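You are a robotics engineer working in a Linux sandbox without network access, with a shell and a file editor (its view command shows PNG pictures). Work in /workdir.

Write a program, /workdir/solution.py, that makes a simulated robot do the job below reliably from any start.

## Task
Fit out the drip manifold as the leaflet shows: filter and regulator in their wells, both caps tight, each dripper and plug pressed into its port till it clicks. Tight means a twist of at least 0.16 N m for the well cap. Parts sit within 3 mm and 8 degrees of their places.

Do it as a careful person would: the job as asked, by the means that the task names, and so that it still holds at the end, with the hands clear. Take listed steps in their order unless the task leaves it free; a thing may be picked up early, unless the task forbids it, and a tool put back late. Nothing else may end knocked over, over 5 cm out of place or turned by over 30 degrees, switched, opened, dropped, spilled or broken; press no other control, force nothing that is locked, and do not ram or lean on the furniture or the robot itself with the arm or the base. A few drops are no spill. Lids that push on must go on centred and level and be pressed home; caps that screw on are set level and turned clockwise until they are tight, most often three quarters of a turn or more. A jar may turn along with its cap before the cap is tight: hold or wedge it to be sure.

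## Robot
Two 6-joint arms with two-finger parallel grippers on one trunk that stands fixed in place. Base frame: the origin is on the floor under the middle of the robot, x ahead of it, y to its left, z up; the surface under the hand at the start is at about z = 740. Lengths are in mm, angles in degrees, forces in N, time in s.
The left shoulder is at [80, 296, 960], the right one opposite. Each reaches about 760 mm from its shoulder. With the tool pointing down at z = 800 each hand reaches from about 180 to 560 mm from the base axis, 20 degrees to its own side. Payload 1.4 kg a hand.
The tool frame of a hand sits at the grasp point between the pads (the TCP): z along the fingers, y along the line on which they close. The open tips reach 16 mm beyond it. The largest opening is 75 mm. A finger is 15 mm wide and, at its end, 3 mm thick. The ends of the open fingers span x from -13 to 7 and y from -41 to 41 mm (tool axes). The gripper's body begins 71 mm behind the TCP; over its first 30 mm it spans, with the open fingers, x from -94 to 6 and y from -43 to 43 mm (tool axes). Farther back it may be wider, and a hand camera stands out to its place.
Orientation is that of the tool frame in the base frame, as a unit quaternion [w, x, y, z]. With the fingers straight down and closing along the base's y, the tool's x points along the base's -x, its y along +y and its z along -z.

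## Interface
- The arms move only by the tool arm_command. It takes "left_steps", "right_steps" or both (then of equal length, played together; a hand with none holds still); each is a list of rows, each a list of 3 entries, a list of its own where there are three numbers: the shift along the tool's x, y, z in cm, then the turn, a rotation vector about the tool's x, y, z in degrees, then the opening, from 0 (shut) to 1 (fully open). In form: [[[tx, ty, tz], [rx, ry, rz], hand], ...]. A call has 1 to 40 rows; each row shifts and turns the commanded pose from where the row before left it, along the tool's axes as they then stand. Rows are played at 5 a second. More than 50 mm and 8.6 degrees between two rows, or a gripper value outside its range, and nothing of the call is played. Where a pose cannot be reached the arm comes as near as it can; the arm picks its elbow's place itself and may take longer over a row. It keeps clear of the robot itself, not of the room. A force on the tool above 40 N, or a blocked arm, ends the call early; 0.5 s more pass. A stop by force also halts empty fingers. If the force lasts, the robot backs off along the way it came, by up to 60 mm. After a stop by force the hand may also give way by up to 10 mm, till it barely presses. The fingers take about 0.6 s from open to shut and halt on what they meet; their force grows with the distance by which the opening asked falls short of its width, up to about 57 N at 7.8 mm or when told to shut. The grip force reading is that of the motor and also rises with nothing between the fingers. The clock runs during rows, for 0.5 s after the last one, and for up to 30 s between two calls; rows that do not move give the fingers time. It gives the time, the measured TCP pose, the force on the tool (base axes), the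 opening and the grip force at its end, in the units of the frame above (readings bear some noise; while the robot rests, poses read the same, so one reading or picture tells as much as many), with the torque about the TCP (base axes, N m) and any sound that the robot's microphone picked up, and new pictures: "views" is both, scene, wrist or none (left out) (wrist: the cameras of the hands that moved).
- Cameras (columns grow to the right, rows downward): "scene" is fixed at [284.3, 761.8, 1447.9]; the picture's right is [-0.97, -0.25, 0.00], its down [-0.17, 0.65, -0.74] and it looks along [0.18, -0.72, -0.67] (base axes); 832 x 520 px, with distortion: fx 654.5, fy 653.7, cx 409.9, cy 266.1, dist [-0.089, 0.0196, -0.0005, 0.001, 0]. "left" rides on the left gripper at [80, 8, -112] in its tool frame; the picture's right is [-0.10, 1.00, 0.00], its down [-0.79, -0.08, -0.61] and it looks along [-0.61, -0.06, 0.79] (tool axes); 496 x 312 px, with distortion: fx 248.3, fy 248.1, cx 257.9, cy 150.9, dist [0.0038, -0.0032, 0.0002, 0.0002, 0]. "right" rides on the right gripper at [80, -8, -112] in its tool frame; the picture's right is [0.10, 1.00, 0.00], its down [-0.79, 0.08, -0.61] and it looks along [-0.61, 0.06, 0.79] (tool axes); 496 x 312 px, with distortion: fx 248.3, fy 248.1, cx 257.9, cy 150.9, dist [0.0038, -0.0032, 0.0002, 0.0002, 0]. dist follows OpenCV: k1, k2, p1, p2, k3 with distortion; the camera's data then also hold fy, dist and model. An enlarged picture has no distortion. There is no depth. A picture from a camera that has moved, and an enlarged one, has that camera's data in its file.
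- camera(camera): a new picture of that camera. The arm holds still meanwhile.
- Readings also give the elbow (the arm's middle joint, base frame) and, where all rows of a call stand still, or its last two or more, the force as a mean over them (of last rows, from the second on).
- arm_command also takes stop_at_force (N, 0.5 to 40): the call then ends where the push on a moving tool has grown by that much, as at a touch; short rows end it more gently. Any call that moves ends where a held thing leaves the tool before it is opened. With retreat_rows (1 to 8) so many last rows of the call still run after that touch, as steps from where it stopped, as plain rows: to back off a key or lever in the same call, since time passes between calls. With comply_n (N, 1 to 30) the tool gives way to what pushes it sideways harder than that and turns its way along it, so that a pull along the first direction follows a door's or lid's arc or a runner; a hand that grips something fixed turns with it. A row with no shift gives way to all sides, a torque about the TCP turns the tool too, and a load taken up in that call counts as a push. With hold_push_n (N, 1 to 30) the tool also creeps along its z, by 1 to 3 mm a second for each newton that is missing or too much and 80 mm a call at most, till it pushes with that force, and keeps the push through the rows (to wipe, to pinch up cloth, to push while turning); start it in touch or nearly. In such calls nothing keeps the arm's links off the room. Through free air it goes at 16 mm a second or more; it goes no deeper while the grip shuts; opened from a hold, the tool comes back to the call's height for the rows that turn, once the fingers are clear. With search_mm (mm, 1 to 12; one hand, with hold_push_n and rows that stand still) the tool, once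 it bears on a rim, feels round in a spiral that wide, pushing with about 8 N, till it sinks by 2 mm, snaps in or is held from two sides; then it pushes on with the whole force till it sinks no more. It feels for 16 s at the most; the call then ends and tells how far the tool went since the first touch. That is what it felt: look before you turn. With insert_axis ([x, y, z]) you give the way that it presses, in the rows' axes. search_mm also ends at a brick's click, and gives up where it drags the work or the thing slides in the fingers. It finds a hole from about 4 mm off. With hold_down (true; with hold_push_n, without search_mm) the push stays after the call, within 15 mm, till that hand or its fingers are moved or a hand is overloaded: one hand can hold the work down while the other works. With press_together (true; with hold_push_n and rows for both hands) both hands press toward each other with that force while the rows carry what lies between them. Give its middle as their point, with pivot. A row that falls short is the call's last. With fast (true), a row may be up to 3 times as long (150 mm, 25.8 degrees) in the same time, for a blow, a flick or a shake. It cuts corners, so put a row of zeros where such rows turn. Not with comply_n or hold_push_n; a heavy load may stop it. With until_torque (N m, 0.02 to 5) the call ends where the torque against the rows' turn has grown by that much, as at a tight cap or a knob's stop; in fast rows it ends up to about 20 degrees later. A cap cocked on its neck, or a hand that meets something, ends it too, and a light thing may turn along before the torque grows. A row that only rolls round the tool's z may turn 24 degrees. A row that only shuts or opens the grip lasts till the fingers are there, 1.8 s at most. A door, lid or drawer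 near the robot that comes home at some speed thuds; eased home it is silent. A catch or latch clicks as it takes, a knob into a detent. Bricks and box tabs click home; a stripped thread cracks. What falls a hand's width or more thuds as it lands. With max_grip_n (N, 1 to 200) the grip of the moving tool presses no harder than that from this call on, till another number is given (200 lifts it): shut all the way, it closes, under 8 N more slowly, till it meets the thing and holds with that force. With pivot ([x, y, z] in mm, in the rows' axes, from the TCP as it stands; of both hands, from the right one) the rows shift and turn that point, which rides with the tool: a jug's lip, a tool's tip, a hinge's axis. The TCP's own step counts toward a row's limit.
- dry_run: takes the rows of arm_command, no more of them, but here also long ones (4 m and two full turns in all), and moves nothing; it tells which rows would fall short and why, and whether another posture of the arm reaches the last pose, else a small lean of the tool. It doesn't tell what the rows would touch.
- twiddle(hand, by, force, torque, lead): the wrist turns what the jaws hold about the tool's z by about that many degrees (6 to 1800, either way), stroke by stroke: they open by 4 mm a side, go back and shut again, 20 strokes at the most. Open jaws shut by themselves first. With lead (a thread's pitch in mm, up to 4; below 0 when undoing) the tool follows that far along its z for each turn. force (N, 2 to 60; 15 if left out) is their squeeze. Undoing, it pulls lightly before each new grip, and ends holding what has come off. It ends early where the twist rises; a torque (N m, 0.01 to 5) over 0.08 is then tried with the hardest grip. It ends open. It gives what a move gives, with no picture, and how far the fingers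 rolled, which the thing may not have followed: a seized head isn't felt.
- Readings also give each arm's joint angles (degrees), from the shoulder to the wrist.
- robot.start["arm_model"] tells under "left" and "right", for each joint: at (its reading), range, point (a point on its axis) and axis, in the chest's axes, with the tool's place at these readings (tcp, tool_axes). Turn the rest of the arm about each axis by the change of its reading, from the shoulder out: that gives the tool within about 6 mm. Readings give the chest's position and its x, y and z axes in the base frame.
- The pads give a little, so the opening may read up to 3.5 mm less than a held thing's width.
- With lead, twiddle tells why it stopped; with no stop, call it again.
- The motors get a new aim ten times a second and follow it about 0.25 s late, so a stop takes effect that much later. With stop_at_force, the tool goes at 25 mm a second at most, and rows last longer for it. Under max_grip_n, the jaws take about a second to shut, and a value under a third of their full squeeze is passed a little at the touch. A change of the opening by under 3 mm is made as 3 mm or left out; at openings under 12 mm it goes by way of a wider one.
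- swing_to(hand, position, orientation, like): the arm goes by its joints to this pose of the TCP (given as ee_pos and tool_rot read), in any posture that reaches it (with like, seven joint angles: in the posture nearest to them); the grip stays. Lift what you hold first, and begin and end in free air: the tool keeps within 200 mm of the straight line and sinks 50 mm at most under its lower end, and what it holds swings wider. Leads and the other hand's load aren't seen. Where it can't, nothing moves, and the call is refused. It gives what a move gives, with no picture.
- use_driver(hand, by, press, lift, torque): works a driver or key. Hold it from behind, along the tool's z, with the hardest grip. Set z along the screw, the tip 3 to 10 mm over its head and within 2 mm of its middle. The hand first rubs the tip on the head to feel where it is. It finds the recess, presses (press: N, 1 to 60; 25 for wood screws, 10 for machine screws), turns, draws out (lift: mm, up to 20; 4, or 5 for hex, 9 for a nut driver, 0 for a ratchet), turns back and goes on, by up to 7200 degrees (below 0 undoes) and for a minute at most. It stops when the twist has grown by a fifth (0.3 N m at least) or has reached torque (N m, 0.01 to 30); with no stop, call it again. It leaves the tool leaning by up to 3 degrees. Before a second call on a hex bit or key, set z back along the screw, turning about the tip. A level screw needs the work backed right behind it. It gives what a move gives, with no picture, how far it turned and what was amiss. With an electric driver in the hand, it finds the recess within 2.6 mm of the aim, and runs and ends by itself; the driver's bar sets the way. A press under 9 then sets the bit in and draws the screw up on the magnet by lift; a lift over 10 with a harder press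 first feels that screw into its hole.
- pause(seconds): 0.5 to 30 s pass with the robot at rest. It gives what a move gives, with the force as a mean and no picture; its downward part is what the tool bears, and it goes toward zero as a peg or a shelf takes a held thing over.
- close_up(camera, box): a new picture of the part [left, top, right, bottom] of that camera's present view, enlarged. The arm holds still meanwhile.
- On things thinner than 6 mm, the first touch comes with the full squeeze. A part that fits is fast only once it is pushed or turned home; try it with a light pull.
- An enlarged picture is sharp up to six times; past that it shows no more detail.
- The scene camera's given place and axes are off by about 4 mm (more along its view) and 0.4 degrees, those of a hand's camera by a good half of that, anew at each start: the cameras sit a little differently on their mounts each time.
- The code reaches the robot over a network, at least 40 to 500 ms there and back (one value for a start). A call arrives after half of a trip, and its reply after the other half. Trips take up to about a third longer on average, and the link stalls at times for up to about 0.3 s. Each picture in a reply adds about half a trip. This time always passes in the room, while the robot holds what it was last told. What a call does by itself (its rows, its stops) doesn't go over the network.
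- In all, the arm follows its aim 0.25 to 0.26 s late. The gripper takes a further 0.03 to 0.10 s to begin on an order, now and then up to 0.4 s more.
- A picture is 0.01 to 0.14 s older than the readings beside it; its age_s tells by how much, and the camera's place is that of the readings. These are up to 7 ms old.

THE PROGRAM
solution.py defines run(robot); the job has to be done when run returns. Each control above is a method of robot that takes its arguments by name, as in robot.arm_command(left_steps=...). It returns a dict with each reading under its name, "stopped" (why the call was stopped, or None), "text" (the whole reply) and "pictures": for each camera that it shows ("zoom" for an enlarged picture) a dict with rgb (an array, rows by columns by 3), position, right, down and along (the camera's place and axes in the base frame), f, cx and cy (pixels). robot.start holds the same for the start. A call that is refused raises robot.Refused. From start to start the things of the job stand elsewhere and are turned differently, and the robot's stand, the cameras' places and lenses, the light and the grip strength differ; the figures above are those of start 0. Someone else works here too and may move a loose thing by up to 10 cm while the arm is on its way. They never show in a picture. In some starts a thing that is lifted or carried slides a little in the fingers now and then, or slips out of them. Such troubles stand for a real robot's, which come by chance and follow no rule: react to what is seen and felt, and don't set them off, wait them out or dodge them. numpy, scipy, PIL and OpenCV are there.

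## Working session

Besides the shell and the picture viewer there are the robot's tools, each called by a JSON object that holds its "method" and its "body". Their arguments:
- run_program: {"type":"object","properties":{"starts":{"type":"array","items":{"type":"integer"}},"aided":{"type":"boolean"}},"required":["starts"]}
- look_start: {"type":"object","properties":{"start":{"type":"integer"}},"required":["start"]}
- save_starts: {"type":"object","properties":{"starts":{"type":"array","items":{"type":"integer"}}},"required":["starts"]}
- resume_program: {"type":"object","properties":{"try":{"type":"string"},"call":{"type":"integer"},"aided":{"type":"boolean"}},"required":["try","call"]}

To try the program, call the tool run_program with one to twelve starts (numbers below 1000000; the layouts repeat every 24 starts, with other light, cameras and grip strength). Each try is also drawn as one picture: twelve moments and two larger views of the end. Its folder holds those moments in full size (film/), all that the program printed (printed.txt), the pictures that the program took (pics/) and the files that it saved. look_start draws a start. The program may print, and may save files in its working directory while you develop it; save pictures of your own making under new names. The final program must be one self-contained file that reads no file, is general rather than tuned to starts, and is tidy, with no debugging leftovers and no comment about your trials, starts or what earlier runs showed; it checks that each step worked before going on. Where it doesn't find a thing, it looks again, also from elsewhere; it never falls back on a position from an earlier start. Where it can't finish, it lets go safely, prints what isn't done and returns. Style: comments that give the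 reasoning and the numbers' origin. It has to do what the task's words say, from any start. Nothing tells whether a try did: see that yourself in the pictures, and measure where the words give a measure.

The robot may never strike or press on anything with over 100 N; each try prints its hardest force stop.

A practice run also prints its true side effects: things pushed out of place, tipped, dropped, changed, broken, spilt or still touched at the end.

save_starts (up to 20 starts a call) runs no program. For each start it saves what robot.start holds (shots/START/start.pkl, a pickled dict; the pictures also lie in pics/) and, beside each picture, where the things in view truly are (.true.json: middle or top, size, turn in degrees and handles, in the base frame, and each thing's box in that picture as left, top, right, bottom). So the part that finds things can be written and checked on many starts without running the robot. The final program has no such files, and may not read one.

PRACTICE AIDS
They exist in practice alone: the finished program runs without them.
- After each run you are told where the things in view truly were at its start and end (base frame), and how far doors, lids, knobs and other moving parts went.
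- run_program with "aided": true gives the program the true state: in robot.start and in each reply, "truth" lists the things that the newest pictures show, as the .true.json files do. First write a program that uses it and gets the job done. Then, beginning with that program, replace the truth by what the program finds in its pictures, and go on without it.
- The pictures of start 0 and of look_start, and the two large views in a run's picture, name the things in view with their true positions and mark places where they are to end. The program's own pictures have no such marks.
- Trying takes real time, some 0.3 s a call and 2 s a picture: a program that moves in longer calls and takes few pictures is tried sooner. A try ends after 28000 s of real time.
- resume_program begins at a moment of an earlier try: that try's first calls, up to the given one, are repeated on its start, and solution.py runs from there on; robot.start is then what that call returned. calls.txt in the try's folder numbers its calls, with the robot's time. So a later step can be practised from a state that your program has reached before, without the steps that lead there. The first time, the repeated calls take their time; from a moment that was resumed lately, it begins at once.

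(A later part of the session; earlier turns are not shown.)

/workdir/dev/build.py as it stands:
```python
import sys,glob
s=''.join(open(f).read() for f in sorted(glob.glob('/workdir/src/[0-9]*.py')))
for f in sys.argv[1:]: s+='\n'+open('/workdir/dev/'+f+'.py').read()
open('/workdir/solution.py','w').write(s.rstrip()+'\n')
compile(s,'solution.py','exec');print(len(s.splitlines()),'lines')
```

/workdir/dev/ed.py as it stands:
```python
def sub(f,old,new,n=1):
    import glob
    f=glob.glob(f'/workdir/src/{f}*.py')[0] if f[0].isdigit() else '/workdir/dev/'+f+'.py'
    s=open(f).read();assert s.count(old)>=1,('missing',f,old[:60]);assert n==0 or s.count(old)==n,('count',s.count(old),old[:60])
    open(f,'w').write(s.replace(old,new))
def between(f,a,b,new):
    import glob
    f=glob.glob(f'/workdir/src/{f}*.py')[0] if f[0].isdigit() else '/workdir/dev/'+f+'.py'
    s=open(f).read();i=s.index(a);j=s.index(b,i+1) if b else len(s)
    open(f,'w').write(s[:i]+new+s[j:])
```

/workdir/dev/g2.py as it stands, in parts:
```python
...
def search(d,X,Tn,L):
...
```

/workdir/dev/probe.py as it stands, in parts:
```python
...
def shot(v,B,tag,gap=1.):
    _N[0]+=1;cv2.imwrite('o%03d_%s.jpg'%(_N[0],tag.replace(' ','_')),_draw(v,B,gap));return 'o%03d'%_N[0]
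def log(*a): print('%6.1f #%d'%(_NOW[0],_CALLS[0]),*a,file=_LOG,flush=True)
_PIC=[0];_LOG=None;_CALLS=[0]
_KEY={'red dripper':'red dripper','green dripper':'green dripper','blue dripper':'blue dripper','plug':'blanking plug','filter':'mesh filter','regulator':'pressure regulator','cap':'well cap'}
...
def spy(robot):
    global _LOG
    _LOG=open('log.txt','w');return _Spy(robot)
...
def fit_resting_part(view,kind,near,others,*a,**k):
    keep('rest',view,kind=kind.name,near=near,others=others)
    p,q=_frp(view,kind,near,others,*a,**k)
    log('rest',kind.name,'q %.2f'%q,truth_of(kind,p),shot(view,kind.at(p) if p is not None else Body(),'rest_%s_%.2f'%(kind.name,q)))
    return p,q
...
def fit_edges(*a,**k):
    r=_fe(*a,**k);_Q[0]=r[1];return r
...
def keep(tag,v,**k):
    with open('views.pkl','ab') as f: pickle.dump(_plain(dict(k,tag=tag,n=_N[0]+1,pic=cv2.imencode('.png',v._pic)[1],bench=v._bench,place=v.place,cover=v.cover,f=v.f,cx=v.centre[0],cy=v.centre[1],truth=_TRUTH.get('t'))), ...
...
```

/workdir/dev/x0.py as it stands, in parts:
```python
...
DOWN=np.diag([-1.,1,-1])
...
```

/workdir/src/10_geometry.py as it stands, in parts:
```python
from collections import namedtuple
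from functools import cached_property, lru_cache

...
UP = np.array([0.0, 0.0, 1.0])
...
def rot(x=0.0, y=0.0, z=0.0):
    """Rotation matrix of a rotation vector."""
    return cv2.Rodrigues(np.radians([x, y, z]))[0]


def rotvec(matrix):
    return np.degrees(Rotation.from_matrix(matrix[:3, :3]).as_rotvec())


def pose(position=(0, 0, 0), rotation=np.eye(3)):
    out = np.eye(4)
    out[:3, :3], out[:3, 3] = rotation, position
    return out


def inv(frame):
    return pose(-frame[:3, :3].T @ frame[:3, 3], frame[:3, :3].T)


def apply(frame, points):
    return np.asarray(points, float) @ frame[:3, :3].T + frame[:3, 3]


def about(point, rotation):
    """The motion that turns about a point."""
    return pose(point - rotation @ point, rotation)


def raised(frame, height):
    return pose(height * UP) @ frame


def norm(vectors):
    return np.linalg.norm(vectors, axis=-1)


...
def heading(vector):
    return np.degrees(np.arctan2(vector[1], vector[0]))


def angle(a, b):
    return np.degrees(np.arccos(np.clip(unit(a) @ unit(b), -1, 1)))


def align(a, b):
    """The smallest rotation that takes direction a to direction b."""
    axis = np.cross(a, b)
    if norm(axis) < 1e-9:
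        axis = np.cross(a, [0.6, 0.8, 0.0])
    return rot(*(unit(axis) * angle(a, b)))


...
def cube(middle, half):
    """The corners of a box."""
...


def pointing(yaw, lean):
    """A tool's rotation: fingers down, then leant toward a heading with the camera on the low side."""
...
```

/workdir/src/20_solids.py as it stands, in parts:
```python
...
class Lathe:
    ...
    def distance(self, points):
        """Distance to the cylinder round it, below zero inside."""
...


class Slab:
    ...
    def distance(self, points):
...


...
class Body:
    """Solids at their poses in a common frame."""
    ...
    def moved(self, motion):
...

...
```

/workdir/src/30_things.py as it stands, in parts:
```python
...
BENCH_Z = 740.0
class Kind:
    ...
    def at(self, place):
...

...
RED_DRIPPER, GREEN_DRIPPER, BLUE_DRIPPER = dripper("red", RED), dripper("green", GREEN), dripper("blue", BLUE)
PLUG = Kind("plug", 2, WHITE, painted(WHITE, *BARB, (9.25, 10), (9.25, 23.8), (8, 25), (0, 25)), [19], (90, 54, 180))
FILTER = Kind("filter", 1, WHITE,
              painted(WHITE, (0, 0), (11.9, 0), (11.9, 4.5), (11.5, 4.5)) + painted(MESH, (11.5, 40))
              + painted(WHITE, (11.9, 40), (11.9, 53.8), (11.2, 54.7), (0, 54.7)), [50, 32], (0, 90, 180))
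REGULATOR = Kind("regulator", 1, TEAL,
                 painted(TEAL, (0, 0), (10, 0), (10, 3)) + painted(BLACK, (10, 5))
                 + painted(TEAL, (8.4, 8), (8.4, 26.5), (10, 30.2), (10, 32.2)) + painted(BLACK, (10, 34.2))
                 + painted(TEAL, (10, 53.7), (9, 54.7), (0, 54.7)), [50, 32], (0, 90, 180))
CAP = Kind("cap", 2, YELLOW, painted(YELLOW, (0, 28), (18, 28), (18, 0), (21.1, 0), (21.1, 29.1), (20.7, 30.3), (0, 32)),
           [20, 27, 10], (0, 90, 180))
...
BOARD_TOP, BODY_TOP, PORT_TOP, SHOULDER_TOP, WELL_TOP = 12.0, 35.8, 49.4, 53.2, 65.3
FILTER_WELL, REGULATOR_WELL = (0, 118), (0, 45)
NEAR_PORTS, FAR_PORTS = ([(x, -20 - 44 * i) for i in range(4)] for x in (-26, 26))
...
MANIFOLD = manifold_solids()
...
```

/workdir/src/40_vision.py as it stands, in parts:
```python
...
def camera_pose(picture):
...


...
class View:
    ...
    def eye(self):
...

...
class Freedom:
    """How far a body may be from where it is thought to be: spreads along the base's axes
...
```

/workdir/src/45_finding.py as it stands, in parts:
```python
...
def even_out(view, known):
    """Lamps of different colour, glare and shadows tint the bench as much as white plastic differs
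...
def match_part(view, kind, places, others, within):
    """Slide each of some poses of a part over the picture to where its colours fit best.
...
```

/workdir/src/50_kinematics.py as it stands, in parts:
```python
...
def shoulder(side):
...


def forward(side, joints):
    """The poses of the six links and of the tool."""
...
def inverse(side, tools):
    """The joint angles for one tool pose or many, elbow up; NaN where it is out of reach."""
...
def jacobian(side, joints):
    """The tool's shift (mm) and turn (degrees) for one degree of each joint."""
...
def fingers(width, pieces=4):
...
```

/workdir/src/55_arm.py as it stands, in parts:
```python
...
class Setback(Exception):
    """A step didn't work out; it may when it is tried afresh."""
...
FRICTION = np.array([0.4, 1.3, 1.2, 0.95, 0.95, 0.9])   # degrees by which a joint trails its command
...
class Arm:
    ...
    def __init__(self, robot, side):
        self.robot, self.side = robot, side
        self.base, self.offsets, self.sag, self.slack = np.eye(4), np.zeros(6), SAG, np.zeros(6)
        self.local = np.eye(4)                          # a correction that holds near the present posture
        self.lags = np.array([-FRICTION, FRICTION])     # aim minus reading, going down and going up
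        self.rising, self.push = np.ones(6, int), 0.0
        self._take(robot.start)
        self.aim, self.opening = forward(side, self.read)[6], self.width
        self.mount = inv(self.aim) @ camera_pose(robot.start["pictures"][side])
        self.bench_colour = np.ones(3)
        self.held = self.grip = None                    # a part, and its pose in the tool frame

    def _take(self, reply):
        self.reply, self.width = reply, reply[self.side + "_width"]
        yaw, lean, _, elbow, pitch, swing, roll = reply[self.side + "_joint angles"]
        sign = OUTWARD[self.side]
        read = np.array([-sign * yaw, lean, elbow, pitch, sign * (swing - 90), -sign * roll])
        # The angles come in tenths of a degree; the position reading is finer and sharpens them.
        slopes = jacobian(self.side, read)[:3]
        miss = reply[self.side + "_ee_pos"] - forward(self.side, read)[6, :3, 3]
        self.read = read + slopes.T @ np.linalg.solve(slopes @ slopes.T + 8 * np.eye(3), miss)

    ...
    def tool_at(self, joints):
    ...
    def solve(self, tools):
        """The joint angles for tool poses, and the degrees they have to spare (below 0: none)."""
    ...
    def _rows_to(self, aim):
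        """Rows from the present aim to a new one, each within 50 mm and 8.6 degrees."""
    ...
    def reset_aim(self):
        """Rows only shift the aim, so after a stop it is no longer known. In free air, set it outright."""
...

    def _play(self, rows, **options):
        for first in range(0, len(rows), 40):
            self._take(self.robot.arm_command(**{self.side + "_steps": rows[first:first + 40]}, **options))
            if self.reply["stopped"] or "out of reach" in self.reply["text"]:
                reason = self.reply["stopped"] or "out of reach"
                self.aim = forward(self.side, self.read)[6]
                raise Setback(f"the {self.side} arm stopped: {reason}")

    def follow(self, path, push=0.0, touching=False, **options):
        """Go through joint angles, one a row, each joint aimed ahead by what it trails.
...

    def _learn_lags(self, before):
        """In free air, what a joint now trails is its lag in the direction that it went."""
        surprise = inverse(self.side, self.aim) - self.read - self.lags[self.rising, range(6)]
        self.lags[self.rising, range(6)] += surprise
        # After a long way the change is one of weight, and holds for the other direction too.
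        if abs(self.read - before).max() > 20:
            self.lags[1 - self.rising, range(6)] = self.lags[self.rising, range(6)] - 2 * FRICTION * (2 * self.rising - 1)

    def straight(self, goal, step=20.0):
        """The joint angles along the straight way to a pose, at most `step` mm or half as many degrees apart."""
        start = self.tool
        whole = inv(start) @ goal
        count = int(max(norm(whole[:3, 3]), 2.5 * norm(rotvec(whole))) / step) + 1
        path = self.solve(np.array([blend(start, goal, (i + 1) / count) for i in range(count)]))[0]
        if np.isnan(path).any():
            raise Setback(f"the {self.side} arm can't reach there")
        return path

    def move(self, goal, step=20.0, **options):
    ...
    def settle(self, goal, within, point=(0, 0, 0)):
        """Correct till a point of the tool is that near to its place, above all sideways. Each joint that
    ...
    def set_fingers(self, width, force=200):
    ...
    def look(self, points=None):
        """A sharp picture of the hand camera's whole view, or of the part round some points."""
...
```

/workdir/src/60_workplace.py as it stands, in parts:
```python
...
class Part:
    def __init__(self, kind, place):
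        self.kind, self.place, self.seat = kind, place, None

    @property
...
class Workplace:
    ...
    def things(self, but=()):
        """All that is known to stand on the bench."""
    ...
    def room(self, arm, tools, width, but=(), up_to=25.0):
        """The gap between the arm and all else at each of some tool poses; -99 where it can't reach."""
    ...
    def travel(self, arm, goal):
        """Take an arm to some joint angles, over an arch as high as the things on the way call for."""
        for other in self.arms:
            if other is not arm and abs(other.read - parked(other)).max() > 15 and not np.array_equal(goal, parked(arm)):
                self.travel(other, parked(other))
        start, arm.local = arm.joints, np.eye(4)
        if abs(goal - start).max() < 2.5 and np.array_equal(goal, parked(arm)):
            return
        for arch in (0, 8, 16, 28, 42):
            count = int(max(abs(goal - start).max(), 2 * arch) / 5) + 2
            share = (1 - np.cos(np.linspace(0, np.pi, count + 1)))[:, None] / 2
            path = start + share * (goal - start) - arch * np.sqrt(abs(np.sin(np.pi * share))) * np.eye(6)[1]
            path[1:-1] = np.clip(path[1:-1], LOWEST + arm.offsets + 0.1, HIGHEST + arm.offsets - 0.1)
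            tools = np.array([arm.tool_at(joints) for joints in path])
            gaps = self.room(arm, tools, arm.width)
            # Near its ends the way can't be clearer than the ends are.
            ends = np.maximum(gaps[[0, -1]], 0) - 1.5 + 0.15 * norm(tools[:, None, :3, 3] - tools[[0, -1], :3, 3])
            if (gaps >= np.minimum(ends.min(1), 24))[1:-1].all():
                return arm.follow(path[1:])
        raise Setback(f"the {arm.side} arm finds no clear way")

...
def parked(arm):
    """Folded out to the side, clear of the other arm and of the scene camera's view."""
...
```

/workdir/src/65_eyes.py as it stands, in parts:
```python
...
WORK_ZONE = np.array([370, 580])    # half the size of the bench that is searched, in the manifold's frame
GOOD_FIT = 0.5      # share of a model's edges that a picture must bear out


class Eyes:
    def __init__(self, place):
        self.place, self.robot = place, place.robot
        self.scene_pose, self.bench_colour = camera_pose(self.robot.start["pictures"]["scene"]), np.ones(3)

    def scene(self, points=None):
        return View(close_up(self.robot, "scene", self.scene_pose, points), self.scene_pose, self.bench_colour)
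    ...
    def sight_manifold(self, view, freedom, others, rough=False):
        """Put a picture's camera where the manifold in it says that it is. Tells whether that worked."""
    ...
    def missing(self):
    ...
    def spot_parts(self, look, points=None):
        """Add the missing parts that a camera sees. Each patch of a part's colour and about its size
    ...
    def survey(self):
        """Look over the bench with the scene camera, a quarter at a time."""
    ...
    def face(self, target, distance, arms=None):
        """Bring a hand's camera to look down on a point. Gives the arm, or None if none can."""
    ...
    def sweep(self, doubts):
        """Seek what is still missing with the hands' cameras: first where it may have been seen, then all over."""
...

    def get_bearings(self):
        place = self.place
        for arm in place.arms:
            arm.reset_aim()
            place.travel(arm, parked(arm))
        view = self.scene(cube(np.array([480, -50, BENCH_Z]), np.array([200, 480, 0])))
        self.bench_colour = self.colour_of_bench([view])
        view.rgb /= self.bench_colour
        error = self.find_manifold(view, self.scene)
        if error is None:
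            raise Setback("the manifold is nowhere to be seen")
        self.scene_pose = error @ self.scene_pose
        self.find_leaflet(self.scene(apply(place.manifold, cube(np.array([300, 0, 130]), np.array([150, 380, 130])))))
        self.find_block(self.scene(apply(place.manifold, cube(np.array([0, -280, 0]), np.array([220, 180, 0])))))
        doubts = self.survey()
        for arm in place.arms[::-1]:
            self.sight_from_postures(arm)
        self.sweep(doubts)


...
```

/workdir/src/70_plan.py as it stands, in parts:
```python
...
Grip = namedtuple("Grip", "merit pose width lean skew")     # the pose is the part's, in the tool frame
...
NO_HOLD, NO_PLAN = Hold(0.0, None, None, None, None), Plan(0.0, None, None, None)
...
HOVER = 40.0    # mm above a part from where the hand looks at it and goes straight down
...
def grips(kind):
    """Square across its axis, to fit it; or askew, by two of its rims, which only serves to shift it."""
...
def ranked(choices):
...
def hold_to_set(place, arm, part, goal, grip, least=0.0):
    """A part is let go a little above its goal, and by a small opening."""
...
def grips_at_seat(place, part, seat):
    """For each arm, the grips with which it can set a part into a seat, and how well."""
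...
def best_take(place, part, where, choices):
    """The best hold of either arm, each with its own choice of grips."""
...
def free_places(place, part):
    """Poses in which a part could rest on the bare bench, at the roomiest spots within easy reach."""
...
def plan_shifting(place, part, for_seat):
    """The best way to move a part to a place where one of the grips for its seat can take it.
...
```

View /workdir/v/a.jpg

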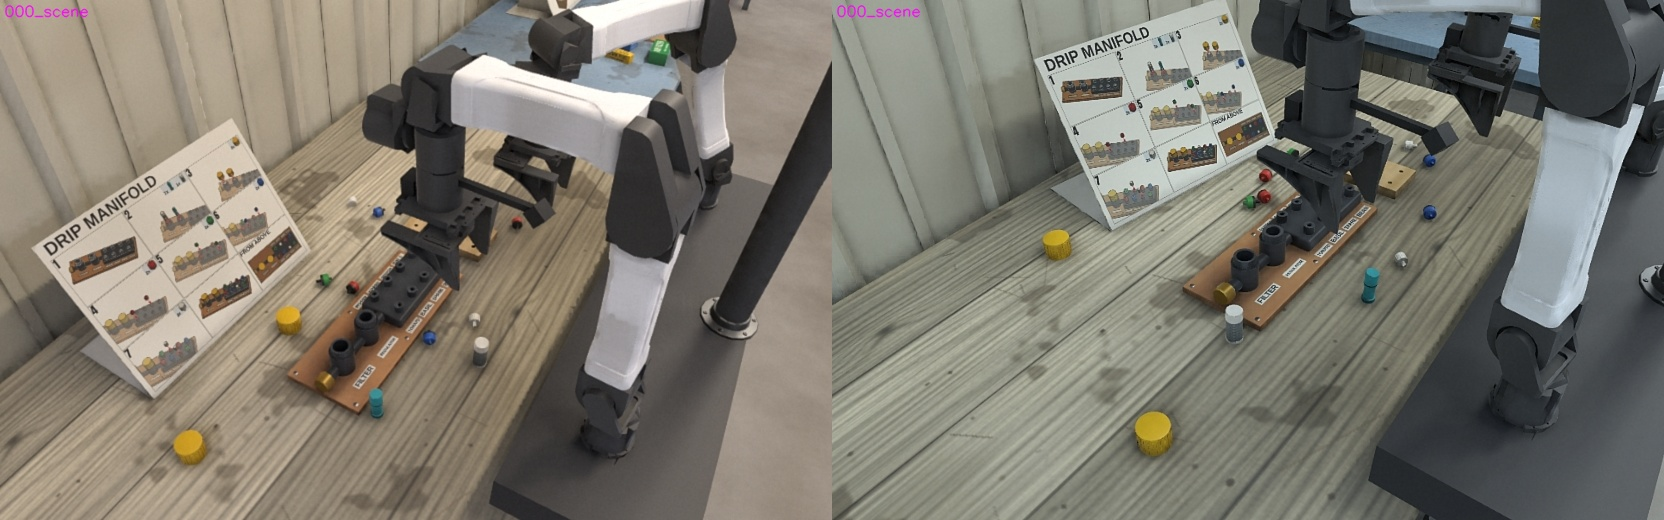

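```bash
cd /workdir && cat > /tmp/e.py <<'EOF'
import sys;sys.path.insert(0,'/workdir/dev')
from ed import *
# ---- arm
sub('55','''        self.rising, self.push = np.ones(6, int), 0.0
''','''        self.rising, self.push, self.clicks, self.stopped = np.ones(6, int), 0.0, 0, False
''')
sub('55','''        self.reply, self.width = reply, reply[self.side + "_width"]
''','''        self.reply, self.width = reply, reply[self.side + "_width"]
        self.clicks += bool(re.search("heard:.*(snap|click)", reply.get("text", "")))
''')
sub('10','from collections','import re\nfrom collections')
sub('55','''                self.aim = forward(self.side, self.read)[6]
                raise''','''                self.aim, self.push, self.stopped = forward(self.side, self.read)[6], 0.0, True
                raise''')
sub('55','''    def _play(self, rows''','''    def back_off(self):
        """After a stop, go straight up till the hand is in free air."""
        start = self.tool[2, 3]
        for _ in range(4):
            if self.tool[2, 3] < start + 25:
                with suppress(Setback):
                    self._play(self._rows_to(raised(self.aim, 25)))
        self.stopped = False
        with suppress(self.robot.Refused):
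            self.reset_aim()

    def _play(self, rows''')
sub('10','from functools','from contextlib import suppress\nfrom functools')
between('55','    def _learn_lags','    def straight','''    def _learn_lags(self, before):
        """In free air, what a joint now trails is its lag in the direction that it went."""
        this, other, sign = (self.rising, range(6)), (1 - self.rising, range(6)), 2 * self.rising - 1
        lags = inverse(self.side, self.aim) - self.read
        self.lags[this] = np.where(np.isnan(lags), self.lags[this], lags)
        if abs(self.read - before).max() > 20:
            # After a long way the change is one of weight, and holds for the other direction too.
            self.lags[other] = self.lags[this] - 2 * FRICTION * sign
        else:
            # A lag far from what friction explains comes from an unforeseen touch.
            self.lags[this] = self.lags[other] + sign * np.clip(self.lags[1] - self.lags[0], 0.6 * FRICTION, 3.6 * FRICTION)

''')
# ---- workplace
sub('60','''        self.kind, self.place, self.seat = kind, place, None
''','''        self.kind, self.place = kind, place
''')
sub('60','''        start, arm.local = arm.joints, np.eye(4)
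''','''        start, arm.local = arm.joints, np.eye(4)
        if np.isnan(goal).any():
            raise Setback(f"the {arm.side} arm can't reach there")
''')
# ---- eyes
sub('65','''GOOD_FIT = 0.5      # share of a model's edges that a picture must bear out
''','''GOOD_FIT = 0.5      # share of a model's edges that a picture must bear out to find a thing
FAIR_FIT = 0.3      # the same, to confirm a thing where it is expected
''')
sub('65','''    def get_bearings(self):''','''    def correct_near(self, arm, point):
        """Take out what is left of an arm's error by a look at the manifold round a point. Gives the picture."""
        view = arm.look(cube(point, np.array([55, 55, 25])))
        before = view.place
        if arm.held is not None:
            view.cover += arm.held.kind.at(inv(arm.mount) @ arm.grip)
        if self.sight_manifold(view, Freedom(point, 2.5, 0.4), self.place.things(but=[MANIFOLD])):
            arm.local = view.place @ inv(before) @ arm.local
        return view

    def look_again(self, arm, part):
        """Bring a loose part's pose up to date. Gives the motion from the old pose to the new."""
        view = even_out(arm.look(cube(part.middle, part.kind.height / 2 + 16)), self.place.things())
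        found, quality = fit_resting_part(view, part.kind, part.middle, self.place.things([part]))
        if quality < FAIR_FIT:
            self.lose(part, "isn't where it was")
        motion = (pose(apply(found, part.kind.middle) - part.middle)
                  @ about(part.middle, align(part.place[:3, 2], found[:3, 2])))
        part.place = motion @ part.place
        return motion

    def lose(self, part, how):
        self.place.parts.remove(part)
        self.last_seen = part.middle
        raise Setback(f"a {part.kind.name} {how}")

    def check_hold(self, arm):
        """See whether a part is still in the fingers, and how. It can slide and turn only along their pads."""
        part, kind = arm.held, arm.held.kind
        if arm.width < 2:
            part.place, arm.held = arm.tool @ arm.grip, None
            self.lose(part, "isn't in the fingers")
        middle = apply(arm.grip, kind.middle)
        view = arm.look(cube(apply(arm.tool, middle), kind.height / 2 + 10))
        view.place, others = arm.mount, self.place.things().moved(inv(arm.tool))

        def refined(grip):
            freedom = Freedom(apply(grip, kind.middle), (3, 0.7, 3), (1.5, 6, 1.5))
            motion, quality = fit_edges([view], kind.at(grip), freedom, others, reach=3, gap=0.7)
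            return quality, motion @ grip

        fits = [refined(arm.grip)]
        if fits[0][0] < GOOD_FIT:
            turned = [about(middle, rot(y=turn)) @ arm.grip for turn in range(-50, 51, 10)]
            fits += [refined(pose(view.eye + ray * norm(middle - view.eye) - middle) @ grip)
                     for _, grip, ray in match_part(view, kind, turned, others, 15)[:3]]
        quality, arm.grip = max(fits, key=lambda fit: fit[0])
        return quality > FAIR_FIT

    def get_bearings(self):''')
sub('65','''camera_pose(self.robot.start["pictures"]["scene"]), np.ones(3)
''','''camera_pose(self.robot.start["pictures"]["scene"]), np.ones(3)
        self.last_seen = None       # where a part went missing
''')
EOF
python /tmp/e.py
cat > src/75_hands.py <<'EOF'
# --------------------------------------------------------------------------------------
# The hands' work. Each step checks its own outcome and raises a Setback where it failed.
# --------------------------------------------------------------------------------------

# Where to try for a port, in mm from where it is seen. Its chamfer takes a barb from 2 mm off.
SEARCH = [np.zeros(3)] * 2 + [radius * rot(z=turn)[0] for radius in (1.5, 2.8) for turn in (0, 180, 60, 240, 120, 300)]
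THREAD_PITCH, THREAD_LENGTH = 3.0, 9.0      # mm, from how a cap sinks as it is turned
# 0.16 N m are asked for. The rest covers the wrist's friction, which wavers by 0.1 N m; the pads slip at 0.9.
TIGHT = 0.45


class Hands:
    def __init__(self, place, eyes):
        self.place, self.eyes = place, eyes

    def come_over(self, arm, tool, height=HOVER):
        arm.local = np.eye(4)
        self.place.travel(arm, arm.solve(raised(tool, height))[0])

    def close_round(self, arm, tool, force=200):
        """Down over a part, with a halt above it to line up, and shut: gently first, so that it isn't flicked away."""
        if arm.tool[2, 3] > tool[2, 3] + 25:
            arm.move(raised(tool, 22), 8)
            arm.settle(raised(tool, 22), 2.0)
        arm.move(tool, 5)
        arm.settle(tool, 1.3)
        arm.set_fingers(0, min(force, 25))
        arm.set_fingers(0, force)

    def let_go(self, arm):
        """Unwind the joints first, or the hand would spring when the fingers open."""
        arm.follow([arm.joints] * 2, touching=True)
        arm.held = None
        arm.set_fingers(arm.width + 12)
        arm.move(raised(arm.tool, HOVER), 10)

    def pick_up(self, part, hold):
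        arm = hold.arm
        arm.opening = hold.opening
        self.come_over(arm, hold.tool)
        # Close to the board, what counts is the place of the part and the fingers against the board's.
        if Body(MANIFOLD, self.place.manifold).distance(part.middle[None], 99)[0] < 30:
            self.eyes.correct_near(arm, part.middle)
        tool = self.eyes.look_again(arm, part) @ hold.tool
        if self.place.room(arm, np.array([tool, raised(tool, 22)]), hold.opening, [part]).min() < -3:
            raise Setback(f"the {part.kind.name} lies otherwise than it seemed")
        self.close_round(arm, tool, 25 if hold.grip.skew else 200)
        grip = inv(arm.tool) @ part.place
        arm.held, arm.grip = part, pose((0, hold.grip.pose[1, 3] - grip[1, 3], 0)) @ grip
        self.taken_at = arm.tool
        arm.move(raised(arm.tool, HOVER), 10)
        self.eyes.check_hold(arm)

    def hold_for(self, arm, goal):
        """How to set the held part at a goal, as it now sits in the fingers."""
        return hold_to_set(self.place, arm, arm.held, goal, Grip(1, arm.grip, arm.width + 1, None, None))

    def set_down(self, arm, goal=None):
        """Lay the held part on the bench: at a goal, else at any free place, else where it came from."""
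        part, hold = arm.held, NO_HOLD if goal is None else self.hold_for(arm, goal)
        if not hold.merit:
            hold = max((self.hold_for(arm, goal) for goal in free_places(self.place, part)), key=lambda hold: hold.merit)
        tool = hold.tool if hold.merit else raised(self.taken_at, 3)
        self.come_over(arm, tool)
        arm.move(raised(tool, 8), 10)
        arm.settle(raised(tool, 8), 3.0)
        arm.move(raised(tool, -3), 4, touching=True)
        part.place = raised(tool, -3) @ arm.grip
        self.let_go(arm)
        self.eyes.look_again(arm, part)

    def line_up(self, arm, seat):
        """Bring the held part 10 mm above a seat's mouth and measure both with the same camera.
        Gives the tool pose at which the part is in the seat."""
        for _ in range(3):
            hold = self.hold_for(arm, seat.rest)
            if not hold.merit:
                break
            self.come_over(arm, hold.tool, seat.depth + 30)
            arm.move(raised(hold.tool, seat.depth + 10), 8)
            seen = self.eyes.check_hold(arm)
            now = hold.tool @ arm.grip
            if seen and angle(now[:3, 2], UP) < 3:
                self.eyes.correct_near(arm, seat.mouth)
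                return pose(seat.rest[:3, 3] - now[:3, 3]) @ about(now[:3, 3], align(now[:3, 2], UP)) @ hold.tool
        raise Setback(f"the {arm.held.kind.name} sits badly in the fingers")

    def insert(self, arm, seat):
        """Set the held part into its seat with a light hand."""
        def height():
            return (arm.tool @ arm.grip - seat.rest)[2, 3]

        for i, aside in enumerate(SEARCH):
            if i % 4 == 0:
                tool = self.line_up(arm, seat)
            # On the last millimetres only the shoulder moves, so no other joint can jerk the part aside.
            down = np.eye(6)[1] / -jacobian(arm.side, arm.joints)[2, 1]
            hover = arm.tool_at(arm.solve(pose(aside + seat.depth * UP) @ tool)[0] - 3 * down)
            arm.move(hover, 8)
            arm.settle(hover, 0.8, arm.grip[:3, 3])
            arm.follow([arm.joints + (height() - seat.depth + more) * down for more in (0, 2, 4)], push=1.5)
            # A cap sinks too little to be felt; whether it sits right is seen afterwards.
            if height() < seat.depth - 3 or seat.kind is CAP:
                break
        else:
            raise Setback(f"the {seat.kind.name} doesn't go in")
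        clicks, seat.part = arm.clicks, arm.held
        seat.part.place, arm.held = seat.rest, None
        for push in (3, 6):
            if height() > 1:
                arm.move(pose(aside) @ tool, 5, push=push)
        seat.fast = arm.clicks > clicks and seat.fastening == "press"
        self.let_go(arm)

    def press(self, seat):
        """Take a dripper or plug from above, where the wrist is over it and doesn't give way, and push till it clicks."""
        upright = [grip._replace(merit=grip.merit * (1 - abs(grip.lean - 12) / 50))
                   for grip in grips(seat.kind) if 0 < grip.lean < 40 and not grip.skew]
        hold = best_take(self.place, seat.part, seat.rest, dict.fromkeys(self.place.arms, upright))
        if not hold.merit:
            raise Setback(f"no hand gets above the {seat.kind.name}")
        arm = hold.arm
        arm.opening = hold.opening
        self.come_over(arm, hold.tool)
        self.eyes.correct_near(arm, seat.mouth)
        clicks = arm.clicks
        self.close_round(arm, hold.tool)
        joints, top = arm.joints, arm.tool[2, 3]
        # A fit takes up to 25 N, and friction swallows some. At a reading of 40 N the robot would back off.
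        for push in range(14, 45, 5):
            if arm.clicks > clicks or arm.width < 2 or arm.tool[2, 3] < top - 6 or norm(arm.reply[arm.side + "_force"]) > 34:
                break
            arm.follow([joints] * 2, push=push)
        seat.fast = arm.clicks > clicks
        self.let_go(arm)
        if not seat.fast:
            raise Setback(f"the {seat.kind.name} didn't click")

    def plan_stroke(self, seat):
        """The arm and its poses, 3 degrees apart, for the longest clockwise stroke round a cap.
        At a lean of 15 degrees the wrist is right above the cap and hardly moves."""
        strokes = []
        for arm in self.place.arms:
            for lean in range(10, 41, 5):
                tools = np.array([pose(seat.home[:3, 3] + 22 * UP, pointing(-turn, lean)) for turn in range(0, 720, 3)])
                joints, spare = arm.solve(tools)
                clear = (self.place.room(arm, tools, 62, [seat.part]) > 3) & (spare > 4) & (joints[:, 2] > 42)
                runs = np.split(tools, np.flatnonzero(~clear | (np.diff(joints[:, 5], prepend=0) < 0)))
                stroke = max(runs, key=len)[1:]
                strokes.append((len(stroke) * (1 - abs(lean - 15) / 50), arm, stroke))
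        return max(strokes, key=lambda choice: choice[0])[1:]

    def screw(self, seat):
        """Turn a cap clockwise, stroke by stroke, till it resists."""
        arm, stroke = self.plan_stroke(seat)
        height, twists = (seat.part.place - seat.home)[2, 3], []
        arm.opening = 62
        self.come_over(arm, raised(stroke[-1], height))
        self.eyes.correct_near(arm, seat.mouth)
        arm.move(raised(stroke[-1], height + 3), 8)
        while not seat.fast and height > -THREAD_LENGTH / 2:
            arm.set_fingers(62)
            back = arm.solve(raised(stroke[::3], max(height, 0) + 2))[0][::-1]
            arm.follow(back)
            # What the wrist reads while it turns in free air is its own friction.
            arm.follow(back[-2:-1])
            twists.append(arm.reply[arm.side + "_moment"][2])
            self.close_round(arm, raised(stroke[3], max(height, 0)))
            if abs(arm.width - 2 * CAP.radius) > 5:
                break
            start, turn, twist = arm.tool, 0, 0
            while turn < 3 * (len(stroke) - 4) and not seat.fast:
                # The twist rises over the last 20 degrees, so steps of 12 can't pass it by.
                turn = min(turn + (12 if twist < 0.12 else 2), 3 * (len(stroke) - 4))
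                arm.move(raised(about(seat.mouth, rot(z=-turn)) @ start, -THREAD_PITCH * turn / 360), 16, push=3)
                twist = arm.reply[arm.side + "_moment"][2] - np.median(twists)
                seat.fast = twist > TIGHT
            height -= THREAD_PITCH * turn / 360
            arm.follow([arm.joints], touching=True)
        seat.part.place = seat.home if seat.fast else seat.rest
        self.let_go(arm)
        if not seat.fast:
            raise Setback("a cap doesn't get tight")

    def recover(self):
        """After a setback: hands empty and in free air."""
        for arm in self.place.arms:
            if arm.held is None and arm.opening == 0:
                arm.set_fingers(arm.width + 12)
            if arm.stopped:
                arm.back_off()
            elif self.place.room(arm, arm.tool[None], arm.width)[0] < 8:
                arm.move(raised(arm.tool, HOVER), 10)
            if arm.held is not None:
                self.eyes.check_hold(arm)
                self.set_down(arm)


EOF
cat > src/80_job.py <<'EOF'
# --------------------------------------------------------------------------------------
# The job.
# --------------------------------------------------------------------------------------

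# The leaflet's steps in their order. Its view from above and the labels on the board give the
# ports, which are counted from the wells.
STEPS = [(FILTER, [FILTER_WELL]), (REGULATOR, [REGULATOR_WELL]), (CAP, [FILTER_WELL, REGULATOR_WELL]),
         (RED_DRIPPER, [NEAR_PORTS[0], FAR_PORTS[2]]), (GREEN_DRIPPER, [FAR_PORTS[0], NEAR_PORTS[3]]),
         (BLUE_DRIPPER, [NEAR_PORTS[1], FAR_PORTS[3]]), (PLUG, [FAR_PORTS[1], NEAR_PORTS[2]])]


class Seat:
    """Where a part belongs: its pose when it is home, and when it has only been set in."""

    def __init__(self, kind, spot, manifold):
        self.kind, self.spot, self.part, self.fast, self.done = kind, spot, None, False, False
        self.fastening, mouth, home, proud = (
            (None, WELL_TOP, 25.5, 0.0) if kind in (FILTER, REGULATOR) else
            ("screw", WELL_TOP, 54.0, THREAD_LENGTH) if kind is CAP else ("press", PORT_TOP, 40.5, 1.2))
        self.home, self.rest = (manifold @ pose((*spot, height)) for height in (home, home + proud))
        self.mouth, self.depth = apply(manifold, (*spot, mouth)), mouth - home - proud


class Job:
    def __init__(self, robot):
        self.place = Workplace(robot)
        self.eyes = Eyes(self.place)
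        self.hands = Hands(self.place, self.eyes)
        self.troubles, self.seats = (Setback, robot.Refused), []

    def measure(self, arm, seat):
        """How well a picture bears out a part in its seat, and its pose there."""
        view = self.eyes.correct_near(arm, seat.mouth + 10 * UP)
        freedom = Freedom(seat.mouth, (1, 1, 3), (3, 3, 0.1))
        fits = [(*fit_edges([view], seat.kind.at(start), freedom, self.place.things([seat.part]), 3, 1), start)
                for start in (seat.home, seat.rest, raised(seat.home, 5))]
        motion, quality, start = max(fits, key=lambda fit: fit[1])
        return quality, motion @ start

    def inspect(self, seat):
        """Look whether a part sits in its seat as it should by now; in doubt, once more from a better place."""
        part = seat.part
        arm = min(self.place.arms, key=lambda arm: norm(arm.tool[:3, 3] - seat.mouth))
        for again in (False, True):
            arm = self.eyes.face(seat.mouth, 200) or arm if again else arm
            quality, part.place = self.measure(arm, seat)
            off = inv(seat.home) @ part.place
            home = seat.fast or not seat.fastening
            highest = 2.5 if home else (seat.rest - seat.home)[2, 3] + (1.8 if seat.kind is CAP else 5)
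            if quality > FAIR_FIT and norm(off[:2, 3]) < 2.5 and angle(off[:3, 2], UP) < 6 and off[2, 3] < highest:
                part.place, seat.done = seat.home if home else raised(seat.home, off[2, 3]), home
                return
        seat.part, seat.fast, seat.done = None, False, False
        if quality < FAIR_FIT:
            self.eyes.lose(part, "isn't in its seat")
        raise Setback(f"a {seat.kind.name} doesn't sit right")

    def loose(self, kind):
        return [part for part in self.place.parts if part.kind is kind and all(seat.part is not part for seat in self.seats)]

    def fetch(self, seats):
        """Bring a part to one of some seats, or to a place from which it can be brought there."""
        place, kind = self.place, seats[0].kind
        if self.eyes.missing():
            self.eyes.seek()
        if not self.loose(kind):
            raise Setback(f"no {kind.name} is to be seen")
        pairs = [(part, seat, grips_at_seat(place, part, seat.rest)) for part in self.loose(kind) for seat in seats]
        take, part, seat = max(((best_take(place, part, part.place, choices), part, seat) for part, seat, choices in pairs),
                               key=lambda choice: choice[0].merit)
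        shifts = [] if take.merit > 0.35 else ranked(plan_shifting(place, part, choices) for part, _, choices in pairs[::len(seats)])
        if shifts and shifts[0].merit > take.merit:
            self.hands.pick_up(shifts[0].part, shifts[0].take)
            self.hands.set_down(shifts[0].take.arm, shifts[0].goal)
        elif take.merit:
            self.hands.pick_up(part, take)
            self.hands.insert(take.arm, seat)
        else:
            raise Setback(f"no hand gets at the {kind.name}")

    def fill(self, seats):
        """Work on one of the leaflet's steps till it is done, starting afresh after each setback."""
        setbacks, shaken = 0, False
        for _ in range(30):
            left = [seat for seat in seats if not seat.done]
            if not shaken and (not left or setbacks > 10):
                return
            try:
                begun = [seat for seat in left if seat.part is not None]
                if shaken:
                    self.hands.recover()
                elif not begun:
                    self.fetch(left)
                else:
                    self.inspect(begun[0])
                    if not begun[0].done:
                        getattr(self.hands, begun[0].fastening)(begun[0])
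                shaken = False
            except self.troubles as trouble:
                print("Setback:", trouble)
                setbacks, shaken = setbacks + 1, True

    def do(self):
        self.eyes.get_bearings()
        self.seats = [Seat(kind, spot, self.place.manifold) for kind, spots in STEPS for spot in spots]
        for kind, _ in STEPS:
            self.fill([seat for seat in self.seats if seat.kind is kind])
        for arm in self.place.arms:
            self.place.travel(arm, parked(arm))


def run(robot):
    job = Job(robot)
    job.do()
    left = [seat.kind.name for seat in job.seats if not seat.done]
    print("Not fitted: " + ", ".join(left) if left else "All parts are fitted.")
EOF
cat > /tmp/e.py <<'EOF'
import sys;sys.path.insert(0,'/workdir/dev')
from ed import *
sub('65','''    def correct_near(self''','''    def seek(self):
        """Look for what is missing: where it was last seen, then over the whole bench."""
        arm = self.last_seen is not None and self.face(np.r_[self.last_seen[:2], BENCH_Z], 280)
        doubts, self.last_seen = self.spot_parts(arm.look) if arm else [], None
        if self.missing():
            self.sweep(doubts + self.survey())

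    def correct_near(self''')
EOF
python /tmp/e.py
cat > dev/trace.py <<'EOF'
# ---- development trace of the job
def _wrap(cls,name,pre=None,post=None):
    f=getattr(cls,name)
    def g(s,*a,**k):
        st=pre(s,*a,**k) if pre else None
        try: r=f(s,*a,**k)
        except Setback as e:
            if not hasattr(e,'_l'): e._l=1;log('SETBACK in',name,':',e)
            raise
        if post: post(s,r,st,*a,**k)
        return r
    setattr(cls,name,g)
def _T(kind,near):
    T=[t for t in _TRUTH.get('t') or [] if t['name']==_KEY[kind.name]]
    if not T: return ''
    t=min(T,key=lambda t:norm(t['centre']-near));return 'TRUE %s y%.0f t%.0f'%(t['centre'],t['yaw'],t['tilt'])
def _hd(h): T=h.tool;return '%.2f %s L%.0f sl%.0f g%s sk%s open%.0f q%s'%(h.merit,h.arm.side,np.degrees(np.arctan2(-T[2,0],-T[2,2])),np.degrees(np.arcsin(T[2,1])),h.grip.lean,h.grip.skew,h.opening,h.arm.solve(T)[0].round())
def _busy(kind): _TRUTH['busy']=_KEY[kind.name]
_wrap(Hands,'pick_up',lambda s,p,h:(_busy(p.kind),log('PICK',p.kind.name,p.middle.round(),_hd(h))),lambda s,r,st,p,h:log('  picked w %.1f/%.1f F %.0f'%(h.arm.width,h.grip.width,h.arm.reply[h.arm.side+'_gripper_force']),'vs plan',apply(h.arm.grip,p.kind.middle)-apply(h.grip.pose,p.kind.middle),'%.1f deg'%angle(h.arm.grip[:3,2],h.grip.pose[:3,2])))
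_wrap(Hands,'set_down',lambda s,a,g=None:log('SET DOWN',None if g is None else g[:3,3].round()))
_SEAT=[None]
def _ins(s,a,seat): _SEAT[0]=seat;log('INSERT',seat.kind.name,seat.spot,_hd(s.hold_for(a,seat.rest)) if s.hold_for(a,seat.rest).merit else 'NO HOLD');_TRIES[0]=0
_TRIES=[0]
def _ins2(s,r,st,a,seat): _SEAT[0]=None;log('  inserted tries',_TRIES[0],'fast',seat.fast,_T(seat.kind,seat.mouth))
_wrap(Hands,'insert',_ins,_ins2)
def _fol(a,r,st,path,push=0,**k):
    if push and push!=3 or push and _SEAT[0]:
        e=''
        if _SEAT[0] and push<10: e=inv(pose(_SEAT[0].rest[:3,3]))@a.tool@a.grip;e='%s -> %s tilt %.1f %s'%(st.round(1),e[:3,3].round(1),angle(e[:3,2],UP),_T(_SEAT[0].kind,_SEAT[0].mouth));_TRIES[0]+=push==1.5
        log('  push',push,e or a.tool[:3,3],a.reply[a.side+'_force'])
    elif push: _TW.append(a.reply[a.side+'_moment'][2])
_TW=[]
_wrap(Arm,'follow',lambda a,*x,**k:(a.tool@a.grip-_SEAT[0].rest)[:3,3] if _SEAT[0] and a.grip is not None else np.zeros(3),_fol)
def _set(a,r,st,goal,within,point=(0,0,0)):
    if _CALLS[0]-st>5: log('  settle n',_CALLS[0]-st,within,apply(goal,point)-apply(a.tool,point),rotvec(goal@inv(a.tool)),'lags',a.lags.round(1).tolist())
_wrap(Arm,'settle',lambda *a,**k:_CALLS[0],_set)
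_wrap(Hands,'press',lambda s,seat:(_SEAT.__setitem__(0,None),log('PRESS',seat.kind.name)))
_wrap(Hands,'screw',lambda s,seat:(_SEAT.__setitem__(0,None),_TW.clear(),log('SCREW stroke',3*len(s.plan_stroke(seat)[1]))),lambda s,r,st,seat:log('  twists n',len(_TW),'median %.2f'%np.median(_TW),_TW[-12:]))
_wrap(Hands,'recover',lambda s:(_SEAT.__setitem__(0,None),log('RECOVER')))
_LV=[None]
_wrap(Arm,'look',None,lambda a,r,st,*x:_LV.__setitem__(0,r))
def _ch(s,r,g,a):
    k=a.held.kind;keep('hand',_LV[0],kind=k.name,grip=g,others=s.place.things().moved(inv(a.tool)));log('  inhand',r,'q %.2f'%_Q[0],'moved',apply(a.grip,k.middle)-apply(g,k.middle),'%.1f deg'%angle(a.grip[:3,2],g[:3,2]),'w %.1f'%a.width,shot(_LV[0],k.at(a.grip),'hand'))
_wrap(Eyes,'check_hold',lambda s,a:a.grip,_ch)
def _me(s,r,st,a,seat):
    e=inv(seat.home)@r[1];log('  measure',seat.kind.name,'q %.2f'%r[0],e[:3,3],'tilt %.1f'%angle(e[:3,2],UP),_T(seat.kind,seat.mouth),shot(_LV[0],seat.kind.at(r[1]),'seat'))
_wrap(Job,'measure',None,_me)
for _n in ('inspect','fetch'): _wrap(Job,_n)
_wrap(Eyes,'seek',lambda s:log('SEEK',[k.name for k in s.missing()]))
def _gb(s,r,st):
    log('BEARINGS missing',[k.name for k in s.missing()],'M',s.place.manifold[:2,3],'%.1f'%heading(s.place.manifold[:,0]))
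    for a in s.place.arms: log('  arm',a.side,apply(a.base,shoulder(a.side))-shoulder(a.side),a.offsets,a.mount[:3,3],a.lags.round(1).tolist())
_wrap(Eyes,'get_bearings',None,_gb)
_run=run
def run(robot):
    t0=_t.time();_run(spy(robot));log('END real %.0f s cpu %.0f s pics %d'%(_t.time()-t0,_t.process_time(),_PIC[0]))
EOF
python dev/build.py x0 probe trace
```

```text
1889 lines
```

{"method": "run_program", "body": {"starts": [0,2], "aided": true}}

```text
start 0: the program ran to its end; ended at 5197 s after 2321 calls; force stops 0; side effects: none; picture: runs/020_start0/film.png
truly, at the start (base frame, mm): mesh filter middle [575.0, 145.0, 767.0], turned -97.0 degrees; pressure regulator middle [356.0, 163.0, 767.0], turned 32.0 degrees; well cap middle [468.0, 322.0, 756.0], turned -89.0 degrees; well cap middle [294.0, 281.0, 756.0], turned -178.0 degrees; red dripper middle [347.0, 9.0, 751.0], turned -76.0 degrees; blue dripper middle [361.0, 77.0, 751.0], turned 53.0 degrees; blanking plug middle [398.0, -41.0, 749.0], turned -164.0 degrees; green dripper middle [349.0, -55.0, 751.0], turned 92.0 degrees; green dripper middle [640.0, -232.0, 751.0], turned 83.0 degrees; blanking plug middle [534.0, -101.0, 749.0], turned 73.0 degrees; red dripper middle [543.0, -279.0, 751.0], turned 90.0 degrees; blue dripper middle [623.0, -17.0, 751.0], turned -165.0 degrees; dripper block middle [490.0, -180.0, 749.0], turned -90.0 degrees
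truly, at the end (base frame, mm): mesh filter middle [480.0, 217.0, 793.0], turned -97.0 degrees; pressure regulator middle [480.0, 146.0, 793.0], turned 29.0 degrees; well cap middle [480.0, 218.0, 810.0], turned -40.0 degrees; well cap middle [480.0, 145.0, 810.0], turned -117.0 degrees; red dripper middle [506.0, -8.0, 796.0], turned -113.0 degrees; blue dripper middle [454.0, 36.0, 796.0], turned 165.0 degrees; blanking plug middle [506.0, 36.0, 793.0], turned 148.0 degrees; green dripper middle [454.0, -52.0, 796.0], turned 176.0 degrees; green dripper middle [506.0, 80.0, 796.0], turned -169.0 degrees; blanking plug middle [454.0, -8.0, 793.0], turned 168.0 degrees; red dripper middle [454.0, 80.0, 796.0], turned -164.0 degrees; blue dripper middle [506.0, -52.0, 796.0], turned -168.0 degrees
Setback: a filter doesn't sit right
Setback: a filter isn't where it was
Setback: a filter isn't where it was
Setback: a filter isn't where it was
Setback: a filter isn't where it was
Setback: a filter isn't where it was
Setback: the filter lies otherwise than it seemed
Setback: the filter lies otherwise than it seemed
Setback: a filter isn't where it was
Setback: a filter isn't where it was
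Setback: a filter isn't where it was
Setback: a regulator doesn't sit right
Setback: a regulator isn't where it was
Setback: no regulator is to be seen
Setback: no regulator is to be seen
Setback: no regulator is to be seen
Setback: no regulator is to be seen
Setback: no regulator is to be seen
Setback: no regulator is to be seen
Setback: no regulator is to be seen
Setback: no regulator is to be seen
Setback: no regulator is to be seen
Setback: the plug sits badly in the fingers
Setback: the plug sits badly in the fingers
Setback: the plug didn't click
Not fitted: filter, regulator

start 2: the program ran to its end; ended at 5055 s after 2525 calls; force stops 1, the hardest at 41 N; side effects: none; picture: runs/020_start2/film.png
truly, at the start (base frame, mm): mesh filter middle [315.0, 261.0, 767.0], turned -33.0 degrees; pressure regulator middle [711.0, 261.0, 767.0], turned 127.0 degrees; well cap middle [591.0, 66.0, 756.0], turned -156.0 degrees; well cap middle [265.0, -15.0, 756.0], turned 12.0 degrees; red dripper middle [552.0, -440.0, 751.0], turned 133.0 degrees; blue dripper middle [557.0, -247.0, 751.0], turned -5.0 degrees; blanking plug middle [591.0, -45.0, 749.0], turned 75.0 degrees; green dripper middle [352.0, -44.0, 751.0], turned 79.0 degrees; green dripper middle [339.0, -347.0, 751.0], turned -31.0 degrees; blanking plug middle [602.0, -106.0, 749.0], turned -128.0 degrees; red dripper middle [349.0, -91.0, 751.0], turned 56.0 degrees; blue dripper middle [594.0, -412.0, 751.0], turned -11.0 degrees; dripper block middle [490.0, -330.0, 749.0], turned -90.0 degrees
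truly, at the end (base frame, mm): mesh filter middle [480.0, 67.0, 794.0], turned -69.0 degrees; pressure regulator middle [480.0, -5.0, 793.0], turned 119.0 degrees; well cap middle [279.0, 40.0, 756.0], turned -127.0 degrees; well cap middle [480.0, -5.0, 810.0], turned -67.0 degrees; red dripper middle [506.0, -158.0, 796.0], turned -91.0 degrees; blue dripper middle [506.0, -202.0, 796.0], turned -131.0 degrees; blanking plug middle [489.0, -140.0, 785.0], turned 14.0 degrees; green dripper middle [506.0, -70.0, 796.0], turned -137.0 degrees; green dripper middle [454.0, -202.0, 796.0], turned 161.0 degrees; blanking plug middle [347.0, -407.0, 749.0], turned 149.0 degrees; red dripper middle [377.0, 228.0, 751.0], turned 91.0 degrees; blue dripper middle [454.0, -114.0, 796.0], turned 154.0 degrees
Setback: a regulator doesn't sit right
Setback: the regulator lies otherwise than it seemed
Setback: no hand gets at the regulator
Setback: no hand gets at the regulator
Setback: no hand gets at the regulator
Setback: no hand gets at the regulator
Setback: no hand gets at the regulator
Setback: no hand gets at the regulator
Setback: no hand gets at the regulator
Setback: no hand gets at the regulator
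Setback: no hand gets at the regulator
Setback: the cap sits badly in the fingers
Setback: the cap lies otherwise than it seemed
Setback: a cap doesn't sit right
Setback: a cap isn't where it was
Setback: no cap is to be seen
Setback: no cap is to be seen
Setback: no cap is to be seen
Setback: no cap is to be seen
Setback: no cap is to be seen
Setback: no cap is to be seen
Setback: no cap is to be seen
Setback: a red dripper isn't in its seat
Setback: a red dripper isn't where it was
Setback: no red dripper is to be seen
Setback: no red dripper is to be seen
Setback: no red dripper is to be seen
Setback: no red dripper is to be seen
Setback: no red dripper is to be seen
Setback: no red dripper is to be seen
Setback: no red dripper is to be seen
Setback: no red dripper is to be seen
Setback: no red dripper is to be seen
Setback: the green dripper doesn't go in
Setback: a blue dripper isn't where it was
Setback: the plug lies otherwise than it seemed
Setback: the left arm stopped: stopped in row 3 (left hand): the force on the tool passed its limit at 41 N (the readings are from after the stop); the commanded pose is now the measured one
Setback: the plug didn't click
Setback: a plug isn't in its seat
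Setback: a plug isn't in the fingers
Setback: the plug sits badly in the fingers
Setback: the plug sits badly in the fingers
Setback: the plug didn't click
Setback: a plug isn't in its seat
Setback: the plug sits badly in the fingers
Setback: the plug sits badly in the fingers
Not fitted: regulator, cap, red dripper, plug, plug
```

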